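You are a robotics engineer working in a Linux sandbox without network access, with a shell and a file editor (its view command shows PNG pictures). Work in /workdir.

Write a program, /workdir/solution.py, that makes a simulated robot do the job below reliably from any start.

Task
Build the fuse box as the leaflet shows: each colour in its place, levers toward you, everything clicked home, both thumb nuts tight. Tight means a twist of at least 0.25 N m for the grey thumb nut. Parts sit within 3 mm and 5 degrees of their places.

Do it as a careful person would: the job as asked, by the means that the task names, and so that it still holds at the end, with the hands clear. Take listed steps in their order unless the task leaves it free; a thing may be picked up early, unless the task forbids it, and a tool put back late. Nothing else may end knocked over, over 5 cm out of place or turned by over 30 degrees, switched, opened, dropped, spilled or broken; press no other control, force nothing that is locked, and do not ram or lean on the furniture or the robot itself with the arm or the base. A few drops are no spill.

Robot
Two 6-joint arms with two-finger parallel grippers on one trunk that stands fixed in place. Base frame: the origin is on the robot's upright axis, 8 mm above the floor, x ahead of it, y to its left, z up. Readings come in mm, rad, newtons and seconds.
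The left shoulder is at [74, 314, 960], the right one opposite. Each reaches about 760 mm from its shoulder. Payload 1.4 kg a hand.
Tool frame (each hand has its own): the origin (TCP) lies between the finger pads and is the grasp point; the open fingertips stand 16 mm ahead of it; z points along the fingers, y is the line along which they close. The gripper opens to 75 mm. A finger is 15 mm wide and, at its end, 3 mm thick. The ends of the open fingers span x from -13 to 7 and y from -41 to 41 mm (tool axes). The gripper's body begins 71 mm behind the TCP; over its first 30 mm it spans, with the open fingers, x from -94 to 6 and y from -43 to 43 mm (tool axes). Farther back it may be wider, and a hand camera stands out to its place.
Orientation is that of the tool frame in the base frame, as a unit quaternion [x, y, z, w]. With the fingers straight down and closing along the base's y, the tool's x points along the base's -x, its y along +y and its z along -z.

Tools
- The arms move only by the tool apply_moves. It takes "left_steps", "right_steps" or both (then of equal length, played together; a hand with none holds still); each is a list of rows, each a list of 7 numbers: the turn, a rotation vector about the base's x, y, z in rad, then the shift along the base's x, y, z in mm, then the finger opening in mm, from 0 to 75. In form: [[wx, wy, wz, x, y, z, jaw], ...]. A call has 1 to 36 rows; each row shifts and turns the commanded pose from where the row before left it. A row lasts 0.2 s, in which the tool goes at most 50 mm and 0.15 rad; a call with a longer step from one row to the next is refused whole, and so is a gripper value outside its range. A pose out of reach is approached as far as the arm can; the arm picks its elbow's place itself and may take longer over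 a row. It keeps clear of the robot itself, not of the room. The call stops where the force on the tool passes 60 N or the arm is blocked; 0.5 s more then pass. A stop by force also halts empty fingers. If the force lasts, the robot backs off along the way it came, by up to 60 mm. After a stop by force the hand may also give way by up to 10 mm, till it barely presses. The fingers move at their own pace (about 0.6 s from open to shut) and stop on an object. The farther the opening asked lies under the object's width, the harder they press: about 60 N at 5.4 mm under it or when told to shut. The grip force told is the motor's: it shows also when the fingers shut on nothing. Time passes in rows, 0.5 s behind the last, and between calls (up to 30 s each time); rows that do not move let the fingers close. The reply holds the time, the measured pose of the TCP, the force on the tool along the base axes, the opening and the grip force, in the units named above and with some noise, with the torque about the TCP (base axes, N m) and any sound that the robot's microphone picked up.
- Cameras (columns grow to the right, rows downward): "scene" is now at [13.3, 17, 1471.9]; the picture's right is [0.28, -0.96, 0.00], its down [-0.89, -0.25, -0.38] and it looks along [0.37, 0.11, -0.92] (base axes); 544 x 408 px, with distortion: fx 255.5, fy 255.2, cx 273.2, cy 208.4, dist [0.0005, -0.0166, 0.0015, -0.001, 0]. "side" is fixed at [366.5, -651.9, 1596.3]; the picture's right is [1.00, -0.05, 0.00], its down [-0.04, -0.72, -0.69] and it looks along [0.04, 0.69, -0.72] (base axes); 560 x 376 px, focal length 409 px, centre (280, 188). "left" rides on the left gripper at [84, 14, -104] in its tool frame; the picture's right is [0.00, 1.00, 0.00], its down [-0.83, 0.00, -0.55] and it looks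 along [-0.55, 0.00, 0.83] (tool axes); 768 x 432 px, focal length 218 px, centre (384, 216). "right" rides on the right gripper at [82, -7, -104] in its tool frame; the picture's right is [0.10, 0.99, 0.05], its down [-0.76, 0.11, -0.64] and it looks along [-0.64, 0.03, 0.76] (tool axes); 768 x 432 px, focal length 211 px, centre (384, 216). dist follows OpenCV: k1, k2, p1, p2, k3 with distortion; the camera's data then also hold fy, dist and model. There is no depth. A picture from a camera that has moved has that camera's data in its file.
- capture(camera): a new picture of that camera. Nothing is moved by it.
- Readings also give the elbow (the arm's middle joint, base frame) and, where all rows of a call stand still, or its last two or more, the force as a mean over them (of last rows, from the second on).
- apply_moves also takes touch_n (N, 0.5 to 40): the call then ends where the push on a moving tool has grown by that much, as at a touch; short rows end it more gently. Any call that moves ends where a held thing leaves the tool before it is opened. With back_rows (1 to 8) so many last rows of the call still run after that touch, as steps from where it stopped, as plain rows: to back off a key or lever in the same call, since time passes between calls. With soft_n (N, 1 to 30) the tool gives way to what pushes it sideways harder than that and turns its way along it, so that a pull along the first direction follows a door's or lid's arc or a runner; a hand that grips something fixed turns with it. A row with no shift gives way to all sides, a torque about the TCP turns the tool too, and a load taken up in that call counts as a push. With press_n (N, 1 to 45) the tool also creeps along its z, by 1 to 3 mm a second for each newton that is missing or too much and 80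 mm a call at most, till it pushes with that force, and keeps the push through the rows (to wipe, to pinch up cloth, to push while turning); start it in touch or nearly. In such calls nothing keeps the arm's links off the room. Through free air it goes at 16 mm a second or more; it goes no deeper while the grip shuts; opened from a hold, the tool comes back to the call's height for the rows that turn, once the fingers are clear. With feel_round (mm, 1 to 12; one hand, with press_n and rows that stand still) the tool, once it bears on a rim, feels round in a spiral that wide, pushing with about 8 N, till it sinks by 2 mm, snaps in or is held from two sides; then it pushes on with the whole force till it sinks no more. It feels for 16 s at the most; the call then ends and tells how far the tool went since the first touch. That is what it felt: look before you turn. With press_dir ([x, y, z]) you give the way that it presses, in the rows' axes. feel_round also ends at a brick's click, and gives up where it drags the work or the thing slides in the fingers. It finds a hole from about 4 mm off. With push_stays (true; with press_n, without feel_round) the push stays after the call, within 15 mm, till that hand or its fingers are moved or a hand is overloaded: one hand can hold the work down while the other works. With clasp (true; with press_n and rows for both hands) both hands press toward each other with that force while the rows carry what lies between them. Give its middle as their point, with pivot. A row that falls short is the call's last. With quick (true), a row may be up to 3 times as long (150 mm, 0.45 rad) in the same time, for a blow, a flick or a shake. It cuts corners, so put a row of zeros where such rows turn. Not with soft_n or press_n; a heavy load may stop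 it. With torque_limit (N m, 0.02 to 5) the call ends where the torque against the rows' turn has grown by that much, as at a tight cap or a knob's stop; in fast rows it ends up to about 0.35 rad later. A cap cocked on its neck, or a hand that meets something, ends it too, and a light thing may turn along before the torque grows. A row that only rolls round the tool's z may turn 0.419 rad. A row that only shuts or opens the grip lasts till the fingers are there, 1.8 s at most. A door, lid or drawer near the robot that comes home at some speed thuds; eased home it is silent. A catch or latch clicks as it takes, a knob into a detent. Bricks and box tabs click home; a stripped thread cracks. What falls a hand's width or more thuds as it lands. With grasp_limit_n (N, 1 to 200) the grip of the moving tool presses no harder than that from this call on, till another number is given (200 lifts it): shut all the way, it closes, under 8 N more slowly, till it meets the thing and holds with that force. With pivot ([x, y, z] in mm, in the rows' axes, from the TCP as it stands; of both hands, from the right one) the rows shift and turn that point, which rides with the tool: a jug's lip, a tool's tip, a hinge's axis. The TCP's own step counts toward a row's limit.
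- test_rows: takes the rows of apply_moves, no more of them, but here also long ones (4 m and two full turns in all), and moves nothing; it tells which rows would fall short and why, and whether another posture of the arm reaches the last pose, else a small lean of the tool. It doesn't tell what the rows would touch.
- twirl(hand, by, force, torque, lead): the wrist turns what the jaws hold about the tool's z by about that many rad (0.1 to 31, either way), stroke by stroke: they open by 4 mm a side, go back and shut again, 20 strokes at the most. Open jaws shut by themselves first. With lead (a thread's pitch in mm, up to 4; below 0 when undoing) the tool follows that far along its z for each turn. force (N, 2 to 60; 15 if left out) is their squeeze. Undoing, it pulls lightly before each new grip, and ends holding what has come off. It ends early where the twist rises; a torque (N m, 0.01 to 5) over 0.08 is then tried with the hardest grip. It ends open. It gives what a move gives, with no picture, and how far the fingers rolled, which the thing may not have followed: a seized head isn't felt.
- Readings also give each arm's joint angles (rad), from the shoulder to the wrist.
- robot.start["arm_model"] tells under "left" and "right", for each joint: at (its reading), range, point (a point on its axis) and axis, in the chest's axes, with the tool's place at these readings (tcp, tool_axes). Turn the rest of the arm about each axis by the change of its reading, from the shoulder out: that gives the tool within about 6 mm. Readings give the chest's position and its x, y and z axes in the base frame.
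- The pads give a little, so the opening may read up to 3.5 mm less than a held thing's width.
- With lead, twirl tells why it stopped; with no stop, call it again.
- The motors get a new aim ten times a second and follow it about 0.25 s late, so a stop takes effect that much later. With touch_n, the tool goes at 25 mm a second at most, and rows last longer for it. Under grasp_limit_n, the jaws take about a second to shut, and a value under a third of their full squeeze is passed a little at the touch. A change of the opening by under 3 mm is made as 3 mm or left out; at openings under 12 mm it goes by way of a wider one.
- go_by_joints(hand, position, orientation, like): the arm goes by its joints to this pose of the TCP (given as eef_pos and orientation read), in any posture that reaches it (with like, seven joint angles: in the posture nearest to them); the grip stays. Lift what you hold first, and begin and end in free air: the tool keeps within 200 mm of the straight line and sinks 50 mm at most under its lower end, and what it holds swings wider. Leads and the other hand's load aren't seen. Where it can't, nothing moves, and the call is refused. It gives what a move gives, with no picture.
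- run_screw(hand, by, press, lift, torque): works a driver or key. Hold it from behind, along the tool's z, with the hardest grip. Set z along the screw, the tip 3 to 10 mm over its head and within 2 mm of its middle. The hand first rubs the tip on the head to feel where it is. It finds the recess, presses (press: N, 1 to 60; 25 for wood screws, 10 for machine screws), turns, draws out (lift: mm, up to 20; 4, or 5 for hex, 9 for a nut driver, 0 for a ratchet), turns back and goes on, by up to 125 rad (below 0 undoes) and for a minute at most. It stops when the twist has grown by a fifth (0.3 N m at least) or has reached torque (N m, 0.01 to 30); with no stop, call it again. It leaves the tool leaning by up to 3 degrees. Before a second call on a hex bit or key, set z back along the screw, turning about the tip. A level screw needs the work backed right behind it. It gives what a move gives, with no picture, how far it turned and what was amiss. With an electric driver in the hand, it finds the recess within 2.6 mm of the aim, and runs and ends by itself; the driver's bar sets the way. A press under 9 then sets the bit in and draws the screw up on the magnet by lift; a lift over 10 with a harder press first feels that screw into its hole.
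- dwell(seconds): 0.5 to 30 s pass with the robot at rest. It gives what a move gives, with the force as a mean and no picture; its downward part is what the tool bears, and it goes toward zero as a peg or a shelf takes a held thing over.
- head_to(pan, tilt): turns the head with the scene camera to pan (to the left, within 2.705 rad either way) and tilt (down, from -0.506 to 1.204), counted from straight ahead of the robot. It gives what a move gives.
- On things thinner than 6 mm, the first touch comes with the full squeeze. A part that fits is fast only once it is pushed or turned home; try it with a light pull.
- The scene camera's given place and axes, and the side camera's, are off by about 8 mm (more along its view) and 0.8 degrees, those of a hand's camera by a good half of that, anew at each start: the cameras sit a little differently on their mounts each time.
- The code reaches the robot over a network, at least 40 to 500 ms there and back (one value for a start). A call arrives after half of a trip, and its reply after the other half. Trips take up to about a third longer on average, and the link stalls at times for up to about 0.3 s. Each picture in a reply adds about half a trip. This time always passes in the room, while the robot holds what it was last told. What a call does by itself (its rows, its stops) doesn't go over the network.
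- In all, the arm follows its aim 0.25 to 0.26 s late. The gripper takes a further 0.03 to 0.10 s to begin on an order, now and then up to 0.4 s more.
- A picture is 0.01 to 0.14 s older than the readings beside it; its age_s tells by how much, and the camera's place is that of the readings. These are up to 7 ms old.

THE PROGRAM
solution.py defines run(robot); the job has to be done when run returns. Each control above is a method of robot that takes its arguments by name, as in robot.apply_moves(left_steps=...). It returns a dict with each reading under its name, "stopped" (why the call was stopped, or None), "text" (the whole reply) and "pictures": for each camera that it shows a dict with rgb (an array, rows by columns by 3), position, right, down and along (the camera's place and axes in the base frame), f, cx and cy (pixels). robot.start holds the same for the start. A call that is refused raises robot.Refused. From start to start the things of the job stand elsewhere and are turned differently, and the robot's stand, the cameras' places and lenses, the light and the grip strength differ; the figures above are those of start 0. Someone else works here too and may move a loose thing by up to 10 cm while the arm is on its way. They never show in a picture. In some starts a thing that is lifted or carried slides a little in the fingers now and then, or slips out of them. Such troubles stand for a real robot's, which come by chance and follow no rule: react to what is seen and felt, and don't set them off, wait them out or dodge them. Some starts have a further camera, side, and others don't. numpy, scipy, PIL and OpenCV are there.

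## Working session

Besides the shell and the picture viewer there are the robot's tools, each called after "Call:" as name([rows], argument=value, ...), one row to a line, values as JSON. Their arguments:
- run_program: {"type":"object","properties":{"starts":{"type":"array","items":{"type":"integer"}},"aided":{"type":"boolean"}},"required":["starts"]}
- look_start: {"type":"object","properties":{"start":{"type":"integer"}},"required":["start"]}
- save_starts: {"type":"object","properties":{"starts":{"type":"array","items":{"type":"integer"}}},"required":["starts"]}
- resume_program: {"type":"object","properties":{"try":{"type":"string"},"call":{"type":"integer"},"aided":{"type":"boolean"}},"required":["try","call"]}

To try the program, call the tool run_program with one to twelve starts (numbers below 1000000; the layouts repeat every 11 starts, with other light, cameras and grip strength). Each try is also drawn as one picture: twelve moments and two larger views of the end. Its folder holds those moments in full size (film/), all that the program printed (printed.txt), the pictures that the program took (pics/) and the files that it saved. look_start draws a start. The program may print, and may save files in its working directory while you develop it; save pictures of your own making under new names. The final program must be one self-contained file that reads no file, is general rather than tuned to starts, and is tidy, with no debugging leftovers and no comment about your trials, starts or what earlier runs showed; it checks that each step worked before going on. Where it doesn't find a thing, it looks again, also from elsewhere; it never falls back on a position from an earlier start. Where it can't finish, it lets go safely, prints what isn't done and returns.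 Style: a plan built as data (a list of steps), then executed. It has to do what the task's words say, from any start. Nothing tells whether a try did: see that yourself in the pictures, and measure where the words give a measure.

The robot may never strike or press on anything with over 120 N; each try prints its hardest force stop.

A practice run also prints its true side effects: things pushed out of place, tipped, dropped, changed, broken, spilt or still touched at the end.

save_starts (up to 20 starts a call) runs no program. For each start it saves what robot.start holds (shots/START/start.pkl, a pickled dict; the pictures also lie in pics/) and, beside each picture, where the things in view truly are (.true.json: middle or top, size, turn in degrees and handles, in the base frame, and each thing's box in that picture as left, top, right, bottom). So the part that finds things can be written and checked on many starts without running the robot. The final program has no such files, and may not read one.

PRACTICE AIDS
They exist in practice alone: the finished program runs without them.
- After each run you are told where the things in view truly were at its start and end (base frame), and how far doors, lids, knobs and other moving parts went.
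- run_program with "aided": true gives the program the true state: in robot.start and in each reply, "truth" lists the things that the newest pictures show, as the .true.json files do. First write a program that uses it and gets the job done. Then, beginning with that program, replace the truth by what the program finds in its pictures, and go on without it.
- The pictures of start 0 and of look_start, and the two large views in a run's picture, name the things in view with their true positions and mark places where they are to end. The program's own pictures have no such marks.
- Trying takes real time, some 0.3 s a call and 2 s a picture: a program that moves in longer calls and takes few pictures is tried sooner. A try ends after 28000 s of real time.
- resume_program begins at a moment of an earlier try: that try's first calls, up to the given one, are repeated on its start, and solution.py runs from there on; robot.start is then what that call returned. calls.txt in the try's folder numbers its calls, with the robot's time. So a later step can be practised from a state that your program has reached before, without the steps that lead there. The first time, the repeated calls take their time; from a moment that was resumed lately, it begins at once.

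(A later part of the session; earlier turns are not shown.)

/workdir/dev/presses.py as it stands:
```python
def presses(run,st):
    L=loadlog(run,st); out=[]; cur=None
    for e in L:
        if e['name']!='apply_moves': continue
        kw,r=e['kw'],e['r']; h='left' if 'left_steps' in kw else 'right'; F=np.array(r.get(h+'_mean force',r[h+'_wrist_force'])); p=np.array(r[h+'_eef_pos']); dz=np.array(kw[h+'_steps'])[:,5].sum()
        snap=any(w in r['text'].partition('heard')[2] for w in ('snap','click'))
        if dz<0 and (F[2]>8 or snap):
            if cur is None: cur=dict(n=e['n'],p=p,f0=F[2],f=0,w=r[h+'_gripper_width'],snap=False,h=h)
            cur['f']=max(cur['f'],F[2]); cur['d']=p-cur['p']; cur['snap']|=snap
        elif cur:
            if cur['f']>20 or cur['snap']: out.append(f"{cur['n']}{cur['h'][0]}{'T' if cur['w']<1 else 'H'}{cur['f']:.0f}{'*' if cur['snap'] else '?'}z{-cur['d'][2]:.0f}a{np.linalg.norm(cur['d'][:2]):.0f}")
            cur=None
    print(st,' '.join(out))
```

View /workdir/runs/031_start93/film.png

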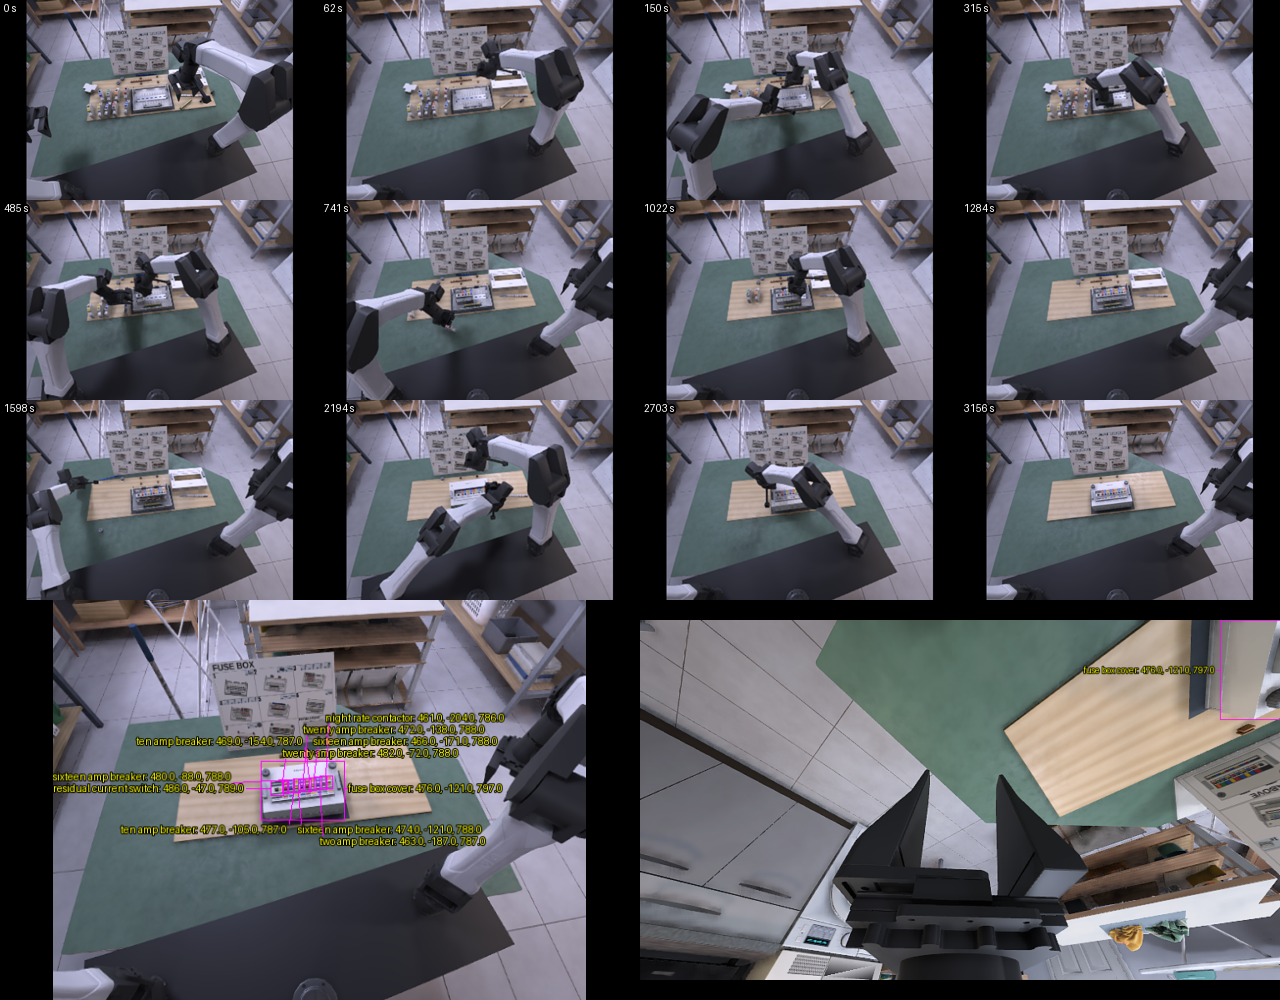

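```bash
cd /workdir && awk -F'[][]' '$2>=785 && $2<=905' runs/031_start97/trace.txt | cut -c1-200 | head -60; cat dev/lib.py | head -120
```

```text
[791] blue busbar drag c22.8 l from[-156.0,209.0,-4.0] by[-200.0,-0.0,0.0] turn0 at[-19.0,4.0,8.0] lean32
[802] !! blue busbar: the blue busbar is not as it seemed
[802] blue busbar drag c20.1 l from[-340.0,214.0,-9.0] by[-160.0,-0.0,0.0] turn0 at[-35.0,4.0,6.0] lean45
[812] blue busbar drag c17.9 l from[-501.0,218.0,-8.0] by[0.0,-200.0,0.0] turn0 at[-20.0,6.0,13.0] lean48
[823] !! blue busbar: the blue busbar is not where it was
[831] blue busbar drag c17.3 l from[-498.0,214.0,-8.0] by[0.0,-200.0,0.0] turn0 at[-3.0,6.0,13.0] lean48
[842] !! blue busbar: the blue busbar is not where it was
[850] blue busbar drag c17.1 l from[-498.0,206.0,-8.0] by[0.0,-200.0,0.0] turn0 at[-3.0,6.0,13.0] lean48
[861] !! blue busbar: the blue busbar is not where it was
[869] blue busbar drag c16.9 l from[-498.0,197.0,-7.0] by[0.0,-140.0,0.0] turn0 at[-3.0,5.0,13.0] lean44
[879] blue busbar pick c32.4 l at[68,-4,2] yz z[0.0,1.0,0.0] sk0 lean0
[892] blue busbar lay c0.0 [331.0,-21.0]
[904] blue busbar pick c20.7 r at[51,-4,2] yz z[0.0,1.0,0.0] sk0 lean0
import sys,time,os; sys.path.insert(0,'/workdir/dev')
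from base import *
for f in sorted(glob.glob('/workdir/src/*.py'),key=lambda f:f.replace('_',' ')): exec(compile(open(f).read(),f,'exec'))
toolpose=reading_pose
def rundir(run,start=None): return glob.glob(f'/workdir/runs/{run:03d}_start'+('*' if start is None else str(start)))[0]
def overlay(v,E,s=2,win=None,Ms=None):
    o=cv2.resize(v.rgb.astype(np.uint8),None,fx=s,fy=s,interpolation=cv2.INTER_CUBIC)
    for j,e in enumerate(E):
        off=e.places-(e.pixels*e.normal).sum(1)[:,None]; g=(e.trust*np.exp(-.5*off**2)).max(1) if len(off) else []
        for p,q in zip(e.pixels,g): cv2.circle(o,(int((p[0]*s-.5)*16),int((p[1]*s-.5)*16)),16 if s>=2 else 8,(0,255,0) if q>.25 else (255,0,0),-1,cv2.LINE_AA,4)
    if win: o=o[int(win[1]*s):int(win[3]*s),int(win[0]*s):int(win[2]*s)]
    return o
def loadlog(run,start=None):
    L=[]
    for f in sorted(glob.glob(rundir(run,start)+'/log[0-9]*.pkl')): L+=pickle.load(open(f,'rb'))
    return L
def decode(p): return dict(p,rgb=cv2.imdecode(p['rgb'],1)[:,:,::-1].copy())
def logviews(run,st,flipped=False):
    out=[]; last=None
    for e in loadlog(run,st):
        if 'left_eef_pos' in e['r']: last=e['r']
        if e['name']=='capture':
            for c,p in e['r']['pictures'].items():
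                p=decode(p); v=View(flip(p) if flipped and c in SIDES else p); v.cam=c; v.last=last; v.e=e; v.pic=p
                if c in SIDES: v.tool=toolpose(last,c); v.w=last[c+'_gripper_width']
                out.append(v)
    return out
def load9(st):
    """views of run 9 in the board's frame"""
    C=pickle.load(open(f'/workdir/dev/c9_{st}.pkl','rb')); V=logviews(9,st)[1:]; K=inv(C['board'])
    for v,P,T in zip(V,C['poses'],C['tools']):
        v.pose=K@P; v.own=[(Shape(fingers_model(v.w,range(3))),K@T),(Shape(palm_model(v.w)),K@T)]
    sh={k:Shape(KINDS[k].solids,C['scale']) for k in KINDS}
    return V,sh,[(sh['board'],np.eye(4)),(sh['base'],K@C['base']),(Shape(table_model()),np.eye(4))],C
exec(open('/workdir/dev/ckpt.py').read())
def fmt(T): return f"{T[:3,3].round(1).tolist()} {np.degrees(rotvec(T)).round(1).tolist()}"
def ck(run,st,n): return load_state(open(glob.glob(rundir(run,st)+f'/ck{n:04d}_*')[0],'rb').read())
def extra_text(r):
    return ' | '.join(l for l in r['text'].split('\n') if l and l!='taken' and not l.startswith(('left','right','clock','chest','head pan','stops so far')))
def calls(L,a,b,name=None):
    for e in L:
        if not a<=e['n']<=b: continue
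        r=e['r']; kw=e['kw']
        if e['name']=='capture':
            s=''
            if name: s=' '.join(f"{t['centre']} y{t['yaw']:.0f} t{t['tilt']} {t['foot_top_z']}" for t in r.get('truth',[]) if name in t['name']).replace('.0','')
            if 'things' in e:
                B=inv(e['things'][1][1]); s+=''.join(f" | {k} {fmt(B@T)} {n} {u:.2f}" for k,T,n,u,h in e['things'] if h)+f" base {e['things'][1][3]:.2f}"
            print(e['n'],'cap',kw['camera'][0],s); continue
        h=kw.get('hand') or ('left' if 'left_steps' in kw else 'right'); rows=np.array(kw.get(h+'_steps',[[0]*7]),float)
        print(e['n'],h[0],len(rows),rows[:,3:6].sum(0).round(1).tolist(),{k:v for k,v in kw.items() if 'steps' not in k and k!='press_dir'} or '','->',np.array(r[h+'_eef_pos']).tolist(),'F',np.round(r.get(h+'_mean force',r[h+'_wrist_force'])).astype(int).tolist(),'w',r[h+'_gripper_width'],extra_text(r)[:170])
def eview(e):
    c=e['kw']['camera']; v=View(decode(e['r']['pictures'][c]))
    if 'cam' in e: v.pose=e['cam']; v.develop(e['gain'],np.array([e['palette'][i] if n in GROUND else c for i,(n,c) in enumerate(PAINTS.items())],np.float32))
    return v
@cache
def kshape(k,s): return Shape(KINDS[k].solids,s)
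def eitems(e):
    B=e['things'][0][1]
    return [(kshape(k,e['scale']),T) for k,T,*_ in e['things']]+[(Shape(fingers_model(w,range(3))+palm_model(w)),T) for T,w in e['hands'].values()]+[(Shape(table_model()),B),(Shape(leaflet_model(208,'white')),B@e['leaflet'])]
def show(L,ns,name='a',win=(234,20,534,220),s=2,mode='side',cols=None):
    ims=[]; D={e['n']:e for e in L}
    for n in ns:
        e=D[n]; v=eview(e); x0,y0,x1,y1=win or (0,0,*v.size)
        up=lambda a:np.ascontiguousarray(cv2.resize(np.clip(a,0,255).astype(np.uint8),None,fx=s,fy=s,interpolation=cv2.INTER_CUBIC)[::-1,::-1])
        im=up(v.rgb[y0:y1,x0:x1]); more=[]
        if 'things' in e and mode!='raw':
            d=Drawing(v,eitems(e),(np.array([x0,y0]),np.array([x1,y1])),fine=max(int(s),1))
            if mode=='side': more=[up(d.rgb)]
            else:
                f=d.face[::-1,::-1]; m=(f!=np.roll(f,1,0))|(f!=np.roll(f,1,1)); m&=(np.add.outer(np.arange(len(m)),np.arange(m.shape[1]))%3==0); im[m]=(255,0,255)
        cv2.putText(im,str(n),(3,14),0,.5,(255,0,0),1); ims+=[im]+more
    sheet(ims,cols or 2,name)
def moves(L,name,tol=1.6):
    last=[]
    for e in L:
        if e['name']!='capture': continue
        for t in e['r'].get('truth',[]):
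            if name in t['name'] and not any(np.abs(np.array(t['centre'])-c).max()<tol for c in last):
                last.append(t['centre']); print(e['n'],t['centre'],t['yaw'],t['tilt'],t['foot_top_z'])
def sounds(L): print([(e['n'],extra_text(e['r'])[:60]) for e in L if extra_text(e['r'])])
def tcalls(L,a,b,name,ref=None):
    """compact calls; truth of the nearest `name` to the held part, in the frame of the truth `ref`=(name, kit xyz of its centre)"""
    out=[]; R=None
    for e in L:
        r=e['r']; kw=e['kw']
        if ref and 'things' in e:
            for t in r.get('truth',[]):
                if ref[0] in t['name']: B=e['things'][1][1]; R=pose(B[:3,:3],np.array(t['centre'])-B[:3,:3]@(np.array(ref[1])*e['scale']))
        if not a<=e['n']<=b: continue
        if e['name']=='capture':
            s=f"\n{e['n']} cap{kw['camera'][0]}"
            if 'things' in e:
                B=inv(e['things'][1][1]); H=[(k,T,n,u) for k,T,n,u,h in e['things'] if h]
                for k,T,n,u in H:
                    c=apply(T,kshape(k,e['scale']).middle); s+=f" est{apply(B,c).round(1).tolist()}{np.degrees(rotvec(B@T)).round(1).tolist()} {n}/{u:.2f}"
                    tt=[t for t in r.get('truth',[]) if name in t['name']]
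                    if tt:
                        t=min(tt,key=lambda t:np.linalg.norm(t['centre']-c)); s+=f" true{(apply(inv(R),t['centre']) if R is not None else np.array(t['centre'])).round(1).tolist()} y{t['yaw']:.0f} t{t['tilt']}"
                s+=f" b{e['things'][1][3]:.2f}"
            out.append(s.replace(', ',',')); continue
        h=kw.get('hand') or ('left' if 'left_steps' in kw else 'right'); rows=np.array(kw.get(h+'_steps',[[0]*7]),float)
        out.append(f" | {rows[:,3:6].sum(0).round().astype(int).tolist()}F{np.round(r.get(h+'_mean force',r[h+'_wrist_force'])).astype(int).tolist()}".replace(', ',',')+(f" w{r[h+'_gripper_width']}" if abs(rows[:,:6]).max()<1e-9 else '')+extra_text(r)[:70])
    print(''.join(out))
def crops(items,name='a',size=300,cols=4,mode='side',margin=10):
    """items: (entry, kind[, index]) -> real|model crops around that thing"""
    ims=[]
    for e,kind in items:
        v=eview(e); C=[T for k,T,*_ in e['things'] if k==kind]; T=min(C,key=lambda T:np.linalg.norm(T[:3,3]-apply(v.pose,[0,-30,150])))
        lo,hi=v.window([(kshape(kind,e['scale']),T)],margin); c=(lo+hi)//2; r=min(max(hi-lo)//2,214); c=np.clip(c,r,v.size-r); lo,hi=c-r,c+r
        up=lambda a:np.ascontiguousarray(cv2.resize(np.clip(a,0,255).astype(np.uint8),(size,size),interpolation=cv2.INTER_CUBIC)[::-1,::-1])
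        im=up(v.rgb[lo[1]:hi[1],lo[0]:hi[0]]); cv2.putText(im,str(e['n']),(3,14),0,.5,(255,0,0),1); ims.append(im)
        if mode=='side': ims.append(up(Drawing(v,eitems(e),(lo,hi),fine=3).rgb))
    sheet(ims,cols,name)
def near(L,kind,d=200):
    return [(e['n'],round(np.linalg.norm(T[:3,3]-e['cam'][:3,3])),round(float(u),2),(h or '-')[0]) for e in L if 'things' in e for k,T,n,u,h in e['things'] if k==kind and n>20 and np.linalg.norm(T[:3,3]-e['cam'][:3,3])<d]
exec(open('/workdir/dev/tune.py').read())
exec(open('/workdir/dev/det.py').read())
def cap(L,n): return min((e for e in L if 'things' in e),key=lambda e:abs(e['n']-n+.1))
def resid(L,start):
```

```bash
cd /workdir && ./q "
L=loadlog(31,97); calls(L,802,823,'blue comb'); calls(L,831,842,'blue comb'); calls(L,869,879,'blue comb')
show(L,[cap(L,n)['n'] for n in (815,822,872,878)],win=None,s=1,mode='over')" | cut -c1-190
```

```text
802 l 2 [0.0, 0.0, 0.0]  -> [622.4, 579.1, 770.7] F [3, 1, -1] w 0.0 
803 l 32 [4.2, -36.3, 0.1]  -> [626.1, 543.3, 773.1] F [-1, -1, 1] w 0.0 
804 cap l [626, 586, 735] y-79 t90 [732, 738] base 0.00
805 l 3 [-0.8, 4.3, -12.5]  -> [625.3, 547.4, 760.3] F [-3, -1, 1] w 0.0 
806 cap l [626, 586, 735] y-79 t90 [732, 738] base 0.00
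807 l 2 [0.4, 0.8, -1.4]  -> [625.9, 548.7, 759.3] F [-3, -1, 2] w 0.0 
808 l 32 [-46.5, 158.4, -23.7]  -> [594.4, 710.7, 754.8] F [0, -2, 5] w 0.0 
809 l 8 [15.6, -0.1, 22.4]  -> [596.0, 707.8, 758.1] F [4, 2, -1] w 0.0 
810 l 4 [-0.1, -0.1, 16.0]  -> [594.7, 707.3, 771.0] F [1, 1, -2] w 0.0 
811 cap l [601, 743, 735] y-79 t90 [732, 738] base 0.00
812 l 2 [0.0, 0.0, 0.0]  -> [594.7, 707.3, 771.0] F [2, 1, -2] w 0.0 
813 l 7 [7.7, 15.9, 1.5]  -> [602.5, 722.7, 774.3] F [-5, -5, 3] w 0.0 
814 cap l [601, 743, 735] y-79 t90 [732, 738] base 0.00
815 l 3 [-0.6, -0.8, -11.9]  -> [602.4, 721.9, 763.8] F [0, -1, 1] w 0.0 
816 cap l [601, 743, 735] y-79 t90 [732, 738] base 0.00
817 l 2 [0.4, -0.2, -1.9]  -> [602.2, 721.4, 760.8] F [-3, -2, 2] w 0.0 
818 l 36 [-211.5, -45.6, -28.2]  -> [405.7, 683.4, 750.4] F [5, 1, 1] w 0.0 
819 l 2 [0.0, 0.0, 0.0]  -> [405.7, 683.4, 750.3] F [5, 2, 1] w 0.0 
820 l 7 [11.4, 6.4, 20.1]  -> [403.6, 682.7, 753.0] F [0, 0, -1] w 0.0 
821 l 4 [0.0, 0.0, 16.0]  -> [403.4, 682.9, 768.6] F [1, 1, -4] w 0.0 
822 cap l [596, 742, 735] y-79 t90 [732, 738] base 0.00
823 l 10 [-16.6, 51.9, 109.0]  -> [384.9, 735.9, 878.2] F [-2, -5, 1] w 15.0 
831 l 2 [0.0, 0.0, 0.0]  -> [401.4, 563.7, 893.5] F [-1, 0, -1] w 0.0 
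832 l 13 [193.7, 171.6, -120.6]  -> [596.2, 735.5, 774.3] F [-5, -4, 2] w 0.0 
833 cap l [596, 742, 735] y-79 t90 [732, 738] base 0.00
834 l 3 [0.4, 0.5, -11.4]  -> [595.3, 735.2, 762.4] F [-4, -2, 2] w 0.0 
835 cap l [596, 742, 735] y-79 t90 [732, 738] base 0.00
836 l 2 [1.4, 0.8, -1.5]  -> [596.5, 736.9, 760.4] F [-4, -4, 3] w 0.0 
837 l 36 [-212.8, -46.2, -28.5]  -> [398.8, 697.3, 750.9] F [6, 2, 1] w 0.0 
838 l 2 [0.0, 0.0, 0.0]  -> [398.8, 697.3, 750.8] F [5, 2, 1] w 0.0 
839 l 8 [11.4, 6.6, 20.2]  -> [396.6, 696.9, 752.5] F [2, 1, 0] w 0.0 
840 l 4 [0.0, 0.0, 16.0]  -> [396.1, 696.1, 766.5] F [1, 2, -3] w 0.0 
841 cap l [587, 740, 735] y-79 t90 [732, 738] base 0.00
842 l 10 [-13.6, 34.7, 109.0]  -> [380.3, 732.4, 876.9] F [-2, -4, 1] w 15.0 
869 l 2 [0.0, 0.0, 0.0]  -> [317.9, 594.2, 901.6] F [4, 1, -1] w 0.0 
870 l 21 [259.8, 139.1, -130.8]  -> [577.0, 733.1, 771.6] F [-5, -5, 3] w 0.0 
871 cap l [580, 739, 735] y-76 t90 [732, 738] base 0.00
872 l 3 [-0.8, 2.4, -10.2]  -> [576.8, 735.7, 762.1] F [1, 0, 1] w 0.0 
873 cap l [580, 739, 735] y-76 t90 [732, 738] base 0.00
874 l 2 [2.2, 0.0, -0.7]  -> [579.0, 735.9, 761.2] F [-4, -4, 2] w 0.0 
875 l 30 [-155.6, -34.6, -28.9]  -> [441.7, 713.0, 755.7] F [4, 2, 3] w 0.0 
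876 l 9 [14.8, 8.0, 23.4]  -> [441.0, 711.1, 758.4] F [1, 1, -2] w 0.0 
877 l 4 [-0.0, -0.0, 16.0]  -> [439.1, 708.6, 770.4] F [2, 2, -3] w 0.0 
878 cap l [451, 716, 735] y-76 t90 [732, 738] base 0.00
879 l 36 [21.3, -58.3, -4.0]  -> [459.9, 651.2, 768.5] F [1, 0, 1] w 27.0 
```

View /workdir/v/a.png

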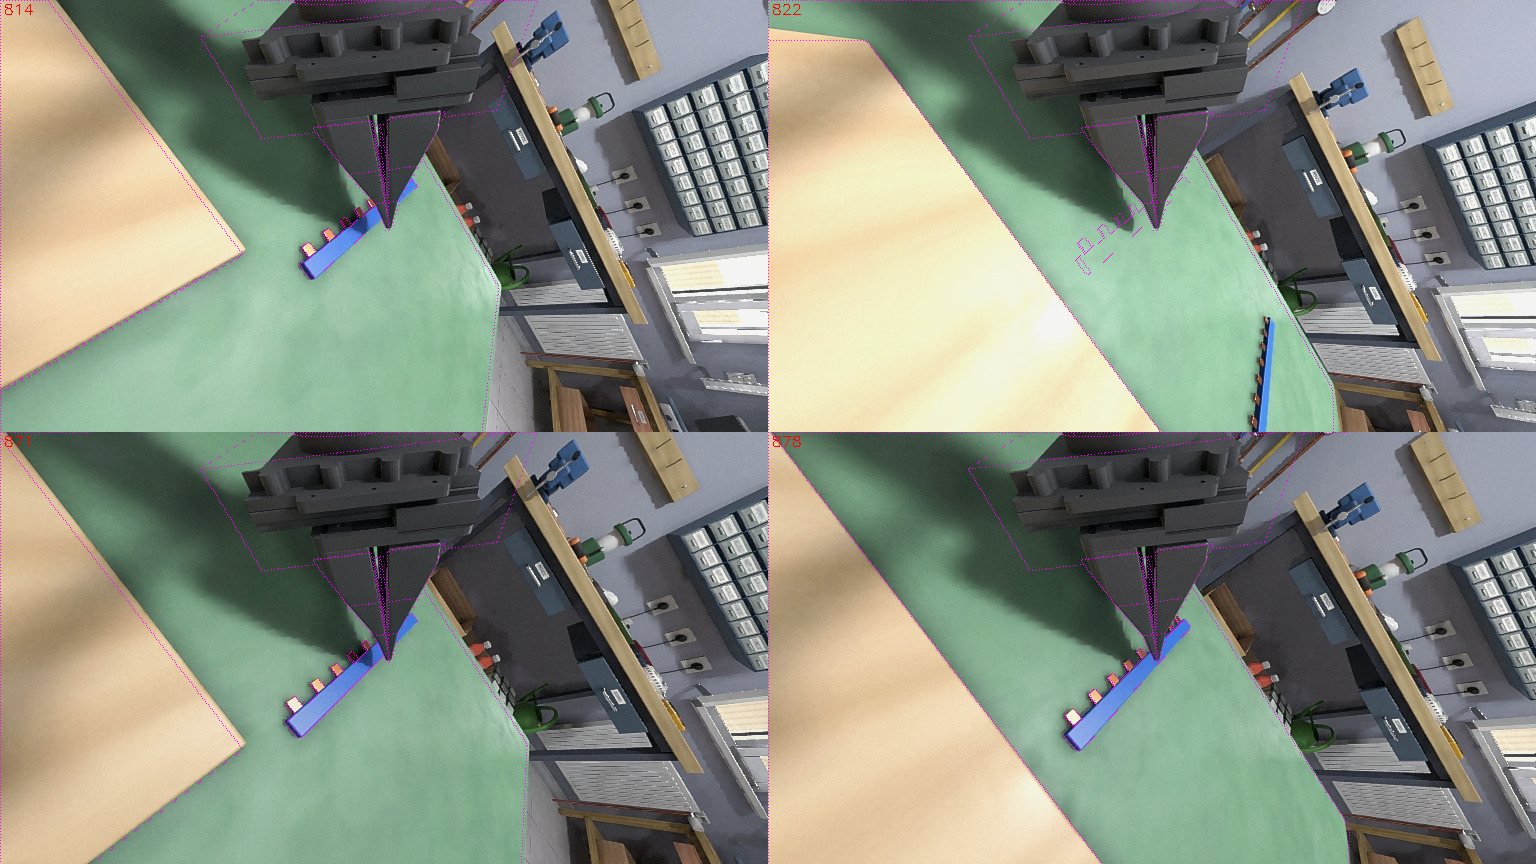

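```bash
cd /workdir && cat src/h_plan.py | sed -n '/^class Leg/,$p'
```

```text
class Leg:
    """One action on a part's way: 'drag', 'pick', 'lay', 'pass' or 'fit'."""
    action: str
    pose: np.ndarray = None     # of the part; for 'fit' it is counted from the part's place
    hand: Hand = None           # the hand that takes it
    grasp: int = None
    skew: float = 0.0
    tool: np.ndarray = None     # the tool's pose on it, and the motion by which it is dragged
    way: np.ndarray = None
    cost: float = 0.0
    then: 'Leg' = None          # what follows if the part comes to sit in the fingers as meant


class Route:
    """Finds the next leg for a part toward a goal, or with none, into a hand.

    A hold is a hand and a grasp; costs are arrays over all holds."""
    LAY, PASS = 6.0, 14.0

    def __init__(self, world, part, goal=None, shunned=(), without=()):
        self.world, self.part, self.goal, self.kind = world, part, goal, KINDS[part.kind]
        self.grasps, self.hands = grasps_of(part.kind, world.scale), list(world.hands.values())
        self.relief, self.poses = world.relief([part, *without]), self.grasps.poses.copy()
        self.taking = self.grasps.costs + np.zeros((2, 1))
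        for hand, grasp in shunned:
            self.taking[self.hands.index(hand)] += 4 * np.exp(-self.unlike(self.poses[grasp]) / 15)
        flat = flat_pose(world, part)
        self.held, self.flat, self.place = None, flat is not None, part.pose if flat is None else flat
        if part.parent in self.hands:
            self.held = self.hands.index(part.parent), part.grasp
            note_slide(part)
            self.poses[part.grasp] = part.hold

    def unlike(self, G):
        return np.linalg.norm((self.poses - G)[:, :3] * [30, 30, 30, 1], axis=(1, 2))

    def at(self, T, relief, skew=None):
        """The cost of each hold when the part has this pose."""
        cost, some = np.full((2, len(self.poses)), np.inf), self.grasps.open_at(T)
        tools, openings = T @ self.poses, self.grasps.openings
        if skew is not None:
            tools, openings = self.grasps.askew(T, skew)
            tools, some = off_ground(self.world, tools, openings), some & ((self.grasps.skews != '') | (skew == 0))
        if self.held:
            own = tools[self.held[1]]
            some[self.held[1]] = own[2, 2] < -0.1 and abs(own[2, 1]) < 0.45
        some = np.flatnonzero(some)
        for i, hand in enumerate(self.hands):
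            cost[i, some] = np.maximum(reach_cost(hand, tools[some]), reach_cost(hand, raised(tools[some], 35)))
        if relief:
            some = np.flatnonzero(np.isfinite(cost).any(0))
            cost[:, some] += np.maximum(relief.cost(tools[some], openings[some]), relief.cost(tools[some], self.grasps.widths[some]))
        return cost + 1.5 * (1 + tools[:, 2, 2])

    def pick_ups(self, place, skews=(0, -6, 6, -13, 13, -20, 20, -27, 27, -34, 34)):
        """The ways to take the part from a place: its pose (or a twin), a skew, and the costs."""
        rates = np.where(self.grasps.skews == 'y', 0.025, 0.01)
        return [(place @ twin, skew, self.at(place @ twin, self.relief, skew) + self.taking + rates * skew ** 2)
                for twin in self.kind.twins for skew in (skews if any(self.grasps.skews) else [0])]

    def cost_beside(self, other, T):
        """The cost of taking the part from where it lies once another part stands at T."""
        relief = self.world.relief([self.part, other], [(other.shape, T)])
        return min((self.at(self.place @ twin, relief, 0) + self.taking).min() for twin in self.kind.twins)

    def footprint(self, place):
        """Points on the ground under the part, without those by which it lies against something."""
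        shape = self.part.shape
        foot = apply(place, skin([block(*zip(shape.low + 4, shape.high - 4), 'hand')], 8)) * [1, 1, 0]
        under, beside = (-self.relief.over(np.eye(4)[None], foot, margin)[0] for margin in (BARE, FAIR))
        foot[:, 2] = max(self.world.ground(self.part.centre)[0], under.min())
        return foot[beside < max(foot[0, 2], beside.min()) + 0.6]

    def slides(self, place):
        """The ways in which the part can slide over level ground, each in two stretches; short ones first."""
        foot, axes = self.footprint(place), self.world.board.pose[:3, :2].T
        grid = np.moveaxis(np.mgrid[-70:71, -20:21], 0, -1) * 10
        poses = np.array([shift(step @ axes) for step in grid.reshape(-1, 2)])
        close, wide = (self.relief.over(poses, foot, margin).reshape(*grid.shape[:2], -1) for margin in (BARE, WIDE))
        overhang = (close > 2.5).mean(2)
        narrow = (close.min(2) > -0.6) & (overhang <= 1.1 * overhang[70, 20])
        roomy = narrow & (wide.min(2) > -16.6)

        def reached(free, axis):
            blocks = np.cumsum(~free, axis)
            return free & (blocks == blocks.take([free.shape[axis] // 2], axis))

        ways = []
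        for first, second in ((0, 1), (1, 0)):
            ends = reached(narrow, first).take([narrow.shape[second] // 2], second) & (reached(roomy, second) | (grid[..., second] == 0))
            ways += [(end[first] * axes[first], end[second] * axes[second]) for end in grid[ends] if end[first] and not (end % 20).any()]
        return sorted(ways, key=lambda way: np.linalg.norm(way, axis=1).sum())

    def swerves(self):
        """Series of motions that line the part up with the board's length in a free lane; the safest first."""
        foot, axes, centre = self.footprint(self.place), self.world.board.pose[:3, :2].T, shift(self.part.centre)
        along, across = axes @ self.place[:3, np.argmax(self.part.shape.high - self.part.shape.low)]
        angle, found = -np.arctan(across / along) / DEG, []
        for way in itertools.product(range(-45, 46, 15), range(-40, 41, 5)):
            shares = np.linspace(0, 1, int(abs(angle) / 4 + np.hypot(*way) / 5) + 2)
            motions = np.array([shift(k * (way @ axes)) @ centre @ turn('z', k * angle) @ inv(centre) for k in shares])
            close, wide = (self.relief.over(motions, foot, margin) for margin in (BARE, SAFE))
            if len(shares) > 2 and close.min() > -0.6 and close[-1].max() < 2.5:
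                tight = wide.min(1) < -2.6
                found.append((np.hypot(*way) + 60 * tight.mean() + 60 * tight[-1], motions))
        return [motions for _, motions in sorted(found, key=lambda pair: pair[0])]

    def drag(self, place, limit):
        """A leg that slides the part from a place toward one where it is taken at a cost under the limit."""
        best = None
        for way in self.slides(place):
            cost = self.kind.drag * (1 + np.linalg.norm(way, axis=1).sum() / 180)
            if cost + self.taking.min() > limit:
                break
            cost += self.taking_from(shift(sum(way)) @ place)
            distances = np.arange(0, min(np.linalg.norm(way[0]), 200) + 1, 10)
            leg = cost < limit and self.fingertip_leg(place, [shift(distance * unit(way[0])) for distance in distances])
            if leg:
                best, limit, leg.cost = leg, cost, cost + self.LAY
        return best

    def line_up(self):
        """A leg that turns the part into a lane, if it can then be taken or dragged."""
        for motions in self.swerves()[:12:4]:
            if leg := self.fingertip_leg(self.place, motions):
                cost = self.taking_from(motions[-1] @ self.place)
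                onward = self.drag(motions[-1] @ self.place, cost)
                leg.cost = (onward.cost if onward else cost + self.LAY) + self.kind.drag
                if np.isfinite(leg.cost):
                    return leg

    def taking_from(self, place):
        return min(costs.min() for *_, costs in self.pick_ups(place, (0, -20, 20)))

    def fingertip_leg(self, T, motions):
        """The leg in which a fingertip on the bulkiest solid of the part, at T, draws it farthest through a series of motions."""
        shape, legs = self.part.shape, []
        centre, half = (a[np.argmax(shape.boxes[1].prod(1))] for a in shape.boxes)
        spine = np.outer(np.linspace(-1, 1, 9), np.maximum(half - max(half.min(), 7), 0) * (half == half.max()))
        spine = apply(T, np.unique(centre + spine, axis=0))
        ahead, height = unit(apply(motions[1], spine) - spine), np.ptp(apply(T, shape.corners)[:, 2])
        points = spine - np.clip(0.75 * height - 6, 2.5, 7) * ahead     # so that it neither tips over nor slips away
        points[:, 2] -= Relief([(shape, T)], np.eye(4)).over(np.eye(4)[None], points, FAIR)[0]
        veers = abs(np.cross(points[:, None] - spine, ahead)[..., 2].mean(1)) / 12 + np.maximum(dot(spine.mean(0) - points, ahead), 0) / 50
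        veers[self.world.ground(points)[0] < self.world.ground(points)[0].max()] = np.inf
        for hand in self.hands:
            tools = np.vstack([on_tiptoe(facing(hand.side, apply(motions[len(motions) // 3], point)) @ LEANS, point) for point in points])
            costs = np.repeat(veers, len(LEANS))
            for k, motion in enumerate(motions):
                poses = motion @ tools
                cost = np.maximum(reach_cost(hand, poses), reach_cost(hand, raised(poses, -12))) + 3 * (1 + tools[:, 2, 2])
                cost[np.isfinite(cost)] += self.relief.cost(poses[np.isfinite(cost)], 0, SLIM)
                costs = np.maximum(cost, costs)
                best = np.argsort(costs)[:min(600, np.isfinite(costs).sum())]
                tools, costs = tools[best], costs[best]
                if k and len(costs):
                    legs.append(Leg('drag', T, hand, tool=tools[0], way=motion, cost=costs[0] + 8 * (len(motions) - 1) / k))
        return min(legs, key=lambda leg: leg.cost, default=None)

    def free_places(self, rest):
        """Poses on free level ground for the part, lying in this way."""
        shape, board = self.part.shape, self.world.board.pose
        spots = np.mgrid[250:520:20, -460:461:20, 0:1].reshape(3, -1).T.astype(float)
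        spots[:, 2] = self.world.ground(spots)[0]
        poses = np.array([shift(spot) for spot in spots])
        ring = skin([drum(0, 0, min(shape.radius, 60) + 45, (30, 31), 'hand', 8)], 25)
        crowded = 90 * (self.relief.over(poses, ring, WIDE).min(1) < 0)
        foot = skin([block(*abs(apply(rest, shape.corners)[:, :2]).max(0), (0, 0), 'hand')], 12)
        for heading in range(0, 360, 30):
            poses[:, :3, :3] = (board @ turn('z', heading))[:3, :3]
            level = self.relief.over(poses, foot, CLEAR).min(1) > -9
            borne = self.relief.over(poses, foot * 0.9, BARE).max(1) < 1
            for anchor in ([350, 0], [360, 220], [360, -220]):
                cost = np.where(level & borne, np.linalg.norm(spots[:, :2] - anchor, axis=1) + crowded, np.inf)
                if np.isfinite(cost.min()):
                    yield poses[np.argmin(cost)] @ rest

    def resting(self, turned):
        """The pose of the part, so turned, on level ground at the origin."""
        T = pose(turned[:3, :3]) @ shift(-self.part.shape.middle)
        return raised(T, -apply(T, self.part.shape.corners)[:, 2].min())

    def lay_bys(self):
        """Poses in which the part could be laid to be taken anew, with rough costs."""
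        floor = Relief([(Shape([block(270, 270, (-9, 0), 'wood')]), np.eye(4))], np.eye(4))
        for rest in map(self.resting, self.kind.lays or self.kind.rests):
            low = floor.cost(rest @ self.poses, self.grasps.openings)
            yield from ((T, self.at(T, None) + low) for T in self.free_places(rest))

    def put_down(self):
        """A leg that lays a held part on free ground, as low as it can be brought, however it then falls."""
        hand, found = self.part.parent, []
        for pitch in range(-60, 46, 15):
            rest = self.resting(turn('y', 180 - pitch) @ self.part.rel)
            rest = raised(rest, max(2 - apply(rest @ inv(self.part.rel), hand.fingers.shape.corners)[:, 2].min(), 0))
            poses = np.array(list(self.free_places(rest))).reshape(-1, 4, 4)
            tools = poses @ inv(self.part.rel)
            costs = reach_cost(hand, tools) + self.relief.cost(tools, hand.width + 9) + apply(rest, self.part.shape.middle)[2] / 3
            costs += 0.4 * (abs(poses[:, 1, 3]) < 100)      # the middle is where parts change hands
            costs += (1 - poses[:, :3, 0] @ self.part.pose[:3, 0]) * self.part.shape.radius / 100
            found += [Leg('lay', T, cost=cost) for T, cost in zip(poses, costs)]
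        if not found:
            raise Setback(f'there is no room to lay the {self.part.kind} down')
        return min(found, key=lambda leg: leg.cost)

    def passes(self, givers, value):
        """For the holds in `givers`: the cost onward if the other hand takes the part in the air, and how."""
        air = np.tile(shift(420, 0, self.world.board.pose[2, 3] + 190), (500, 1, 1))
        air[:, :3, :3] = Rotation.random(len(air), random_state=0).as_matrix()
        air = air @ shift(-self.part.shape.middle)
        cost, legs = np.full(value.shape, np.inf), {}
        for i, j in ((0, 1), (1, 0)):
            onward = value[j] + self.taking[j]
            gives, takes = np.flatnonzero(givers[i]), np.argsort(onward)[:min(300, np.isfinite(onward).sum())]
            if not len(gives) or not len(takes):
                continue
            ease = []
            for hand, some in ((self.hands[i], gives), (self.hands[j], takes)):
                tools = air[:, None] @ self.poses[some]
                inward = -np.sign(ROOT[hand.side][1]) * tools[..., 1, 2]
                easy = (tools[..., 2, 2] < -0.15) & (inward > 0.1) & (tools[..., 0, :] @ [*WRIST - 60 * UP, 1] > 240)
                for back in (0, 60):
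                    easy[easy] = reach_cost(hand, tools[easy] @ shift(0, 0, -back)) < 0.4
                ease.append(easy)
            common = ease[0].T.astype(np.float32) @ ease[1]
            room = least_gap(hand_balls(self.poses[gives]), hand_balls(self.poses[takes]))
            total = np.where((common > 0) & (room > 3), onward[takes] + 15 / np.maximum(room, 3) + 2 / (common + 1), np.inf)
            for a, b in enumerate(total.argmin(1)):
                cost[i, gives[a]] = total[a, b] + self.PASS
                legs[i, gives[a]] = Leg('pass', air[np.argmax(ease[0][:, a] & ease[1][:, b])], self.hands[j], takes[b])
        return cost, legs

    def next_leg(self):
        pick_ups = [] if self.held else self.pick_ups(self.place)
        start = np.min([cost for *_, cost in pick_ups] + [self.taking + np.inf], axis=0)
        if self.held:
            start[self.held] = 0
        elif start.min() > self.taking.min() + self.kind.drag + (2 if self.flat else 20):
            if leg := self.drag(self.place, start.min()) or np.isinf(start.min()) and self.line_up():
                return leg
        value, leg_for = min(self.stages(start), key=lambda stage: (start + stage[0]).min())
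        hold = np.unravel_index(np.argmin(start + value), start.shape)
        if not np.isfinite((start + value)[hold]):
            return None
        if self.held:
            leg = leg_for(hold)
        else:
            T, skew, _ = min(pick_ups, key=lambda way: way[2][hold])
            leg = Leg('pick', T, self.hands[hold[0]], hold[1], skew, then=leg_for(hold))
        leg.cost = (start + value)[hold]
        return leg

    def stages(self, start):
        """The costs onward with ever more changes of hold, each with a function that tells the first leg."""
        if self.goal is None:
            return [(0, lambda hold: None)]
        off_middle = np.linalg.norm((self.grasps.points - self.part.shape.middle)[:, :2], axis=1)
        ends = np.array([self.at(self.goal @ twin, self.relief) for twin in self.kind.twins])
        ends += 0.03 * (off_middle - off_middle.min()) + 2 * (1 + self.poses[:, 2, 2])
        value = ends.min(0)
        stages = [(value, lambda hold: Leg('fit', self.kind.twins[ends[:, hold[0], hold[1]].argmin()]))]
        if (start + value).min() > start.min() + value.min() + self.LAY or not np.isfinite((start + value).min()):
            stages += self.detours(start, value)
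        return stages

    def detours(self, start, direct):
        """The stages in which the part is laid down and taken anew, or passed from hand to hand."""
        poses, costs = map(np.array, zip(*self.lay_bys()))
        checked, stages = set(), []

        def lay(value):
            while True:
                onward = (costs + value + self.taking).min((1, 2)) + self.LAY
                total = costs + onward[:, None, None]
                best = np.argmin((total + start).min((1, 2)))
                if best in checked:
                    stages.append((total.min(0), lambda hold: Leg('lay', poses[total[:, hold[0], hold[1]].argmin()])))
                    return np.minimum(value, total.min(0))
                checked.add(best)
                costs[best] = self.at(poses[best], self.relief)

        once = lay(direct)
        value = lay(once)
        if (start + value).min() > start.min() + direct.min() + self.PASS + self.LAY:
            givers = np.isfinite(start) | np.isfinite(costs).any(0) & (self.taking < self.taking.min() + 5)
            cost, legs = self.passes(givers & (once > direct.min() + self.PASS), once)
            stages.append((cost, lambda hold: legs[hold]))
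            lay(lay(np.minimum(value, cost)))
        return stages


def first_move(world, part, loose, goal=None, shunned=()):
    """The cost of bringing a part, and what to move first, by which leg: it may pay to clear loose neighbours away."""
    def plan(without):
        leg = Route(world, part, goal, shunned, without).next_leg()
        return leg.cost if leg else np.inf, part, leg

    own, loose = plan([]), [other for other in loose if other is not part]
    extent = 2.5 * part.shape.radius + (150 if own[0] < 2 * Route.PASS else 330)
    near = [other for other in loose if np.linalg.norm(other.centre - part.centre) + other.shape.radius < extent]
    if not near or own[0] < 2 * Route.LAY or (free := plan(near)[0]) + Route.LAY + 3 >= own[0]:
        return own
    for other in sorted(near, key=lambda other: -other.shape.radius):
        if plan([each for each in near if each is not other])[0] < free + 2:
            near.remove(other)
    ways = [first_move(world, other, loose) for other in near]
    if not ways or (total := free + sum(Route.LAY + way[0] for way in ways)) >= own[0]:
        return own
    return total, *min(ways, key=lambda way: way[0])[1:]


def facing(side, point):
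    """The tool at a point, fingers down, camera toward the arm's root."""
    x, y, _ = np.asarray(point) - ROOT[side]
    return shift(point) @ turn('z', np.arctan2(y, x) / DEG) @ turn('y', 180)


LEANS = np.array([turn('x', side) @ turn('y', -pitch) @ turn('z', roll) for side in (0, -12, 12, -24, 24)
                  for pitch in range(0, 65, 4) for roll in range(-105, 106, 15)])      # of a tool that faces a point


def lowest_tip(tools):
    """The point (tool frame) with which the shut fingertips would touch level ground."""
    return np.clip(-8 * tools[..., 2, :3], -1, 1) * [5.8, 2.4, 0] + TIP * UP


def on_tiptoe(tools, point):
    """The tool poses, shifted so that their shut fingertips touch a point."""
    tools = tools.copy()
    tools[:, :3, 3] = point - np.einsum('nij,nj->ni', tools[:, :3, :3], lowest_tip(tools))
    return tools


def off_ground(world, tools, openings):
    """The tool poses, raised a little where the fingertips would scrape."""
    tools, cant = tools.copy(), abs(tools[:, 2, 1])
    tips = tools[:, 2, 3] + (tools[:, 2, :3:2] @ PAD.T).min(1) - cant * (openings / 2 + 3.4)
    tools[:, 2, 3] += np.clip(world.ground(tools[:, :3] @ [0, 0, TIP, 1])[0] + 0.2 - tips, 0, 1.5 + 12 * cant)
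    return tools
```

```bash
cd /workdir && sed -n '120,200p' dev/lib.py | grep -A6 -e "def caps" -e "def reseek" -e "def at" -e "def relook" | cut -c1-220; ./q "
L=loadlog(31,93); moves(L,'blue comb')
for e in L:
    if 'things' in e and 890<e['n']<1050:
        T=[(apply(T,kshape(k,e['scale']).middle).round().tolist(),n,round(float(u),2)) for k,T,n,u,h in e['things'] if k=='blue busbar']
        if T: print(e['n'],T)
show(L,[cap(L,n)['n'] for n in (935,938,941,986)],win=None,s=1,mode='over')" | cut -c1-190
```

```text
def at(L,ns,point=None,r=60,size=240,cols=5,name='a',model=False,items=None):
    """crops round a base-frame point (or the tool) in several captures; r in mm"""
    ims=[]
    for LL,n,p in items or [(L,n,point) for n in ns]:
        e=cap(LL,n); v=eview(e); p=apply(e['hands'][e['kw']['camera']][0],[0,0,15]) if p is None else np.array(p,float)
        c=v.project(p).astype(int); k=int(min(r*v.f/max(apply(inv(v.pose),p)[2],30),200)); c=np.clip(c,k,v.size-k); lo,hi=c-k,c+k
        up=lambda a:np.ascontiguousarray(cv2.resize(np.clip(a,0,255).astype(np.uint8),(size,size),interpolation=cv2.INTER_CUBIC)[::-1,::-1])
--
def caps(L,a,b): return [e['n'] for e in L if 'things' in e and a<=e['n']<=b]
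exec(open('/workdir/dev/presses.py').read())
def restore(F,e):
    """sets a checkpointed crew to the estimates of a capture entry; gives hand and view"""
    W=F.world; h=W.hands[e['kw']['camera']]
    v=View(decode(e['r']['pictures'][h.side])); v.develop(h.gain,h.palette); v.pose=e['cam']
    for s,(T,w) in e['hands'].items():
--
def relook(run,st,a,b,F=None,out=None):
    """replays the captures after checkpoint a"""
    F=F or ck(run,st,a); W=F.world
    class R:
        def capture(s,camera): return dict(pictures={camera:decode(s.e['r']['pictures'][camera])})
    F.robot=R()
    for e in loadlog(run,st):
--
def reseek(run,st,n,ns,kind,L=None,cls=None):
    """state of checkpoint n, with the part sought in the logged views ns"""
    L=L or loadlog(run,st); F=ck(run,st,n); W=F.world; D={e['n']:e for e in L}; V=[]
    P=[p for p in W.parts if p.kind==kind and p not in F.fitted][:1]
    for p in P:
        if p.rel is not None: W.lose(p)
    for k in ns:
3 [677.0, -143.0, 746.0] -103.0 180 [737.0, 755.0]
901 [683.0, -142.0, 746.0] -105.0 180 [737.0, 755.0]
905 [676.0, -140.0, 743.0] -104.0 112 [737.0, 749.0]
923 [690.0, -6.0, 744.0] -100.0 122 [737.0, 751.0]
935 [725.0, 117.0, 744.0] -90.0 119 [737.0, 750.0]
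1032 [764.0, 312.0, 739.0] -94.0 90 [737.0, 742.0]
1043 [580.0, 346.0, 739.0] -90.0 90 [737.0, 742.0]
1062 [579.0, 346.0, 756.0] -90.0 91 [753.0, 759.0]
1064 [414.0, -9.0, 936.0] 160.0 68 [922.0, 949.0]
1082 [509.0, -128.0, 820.0] -100.0 0 [810.0, 830.0]
1085 [507.0, -129.0, 808.0] -99.0 0 [798.0, 817.0]
1088 [508.0, -130.0, 806.0] -99.0 1 [796.0, 816.0]
1096 [509.0, -128.0, 798.0] -99.0 1 [788.0, 808.0]
1246 [510.0, -126.0, 797.0] -99.0 0 [788.0, 807.0]
1277 [511.0, -124.0, 797.0] -99.0 0 [788.0, 807.0]
1661 [512.0, -126.0, 797.0] -99.0 0 [788.0, 807.0]
891 [([685.0, -123.0, 737.0], 159, 0.49)]
893 [([685.0, -124.0, 738.0], 121, 0.47)]
895 [([685.0, -124.0, 746.0], 179, 0.45)]
899 [([684.0, -124.0, 746.0], 211, 0.4)]
901 [([685.0, -124.0, 746.0], 218, 0.02)]
905 [([685.0, -124.0, 746.0], 120, 0.11)]
916 [([682.0, -119.0, 741.0], 69, 0.39)]
918 [([682.0, -119.0, 741.0], 54, 0.31)]
923 [([698.0, 17.0, 741.0], 52, 0.33)]
927 [([691.0, 16.0, 741.0], 100, 0.44)]
929 [([691.0, 16.0, 741.0], 88, 0.26)]
935 [([719.0, 214.0, 741.0], 167, 0.15)]
938 [([715.0, 195.0, 738.0], 45, 0.01)]
987 [([723.0, 139.0, 741.0], 40, 0.24)]
989 [([723.0, 138.0, 741.0], 25, 0.26)]
995 [([728.0, 138.0, 741.0], 31, 0.01)]
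1024 [([724.0, 139.0, 738.0], 224, 0.14)]
1026 [([724.0, 139.0, 738.0], 213, 0.13)]
1032 [([755.0, 336.0, 738.0], 242, 0.24)]
1035 [([754.0, 336.0, 738.0], 161, 0.32)]
1037 [([754.0, 336.0, 738.0], 144, 0.27)]
1043 [([569.0, 380.0, 738.0], 112, 0.26)]
1045 [([571.0, 362.0, 738.0], 149, 0.29)]
```

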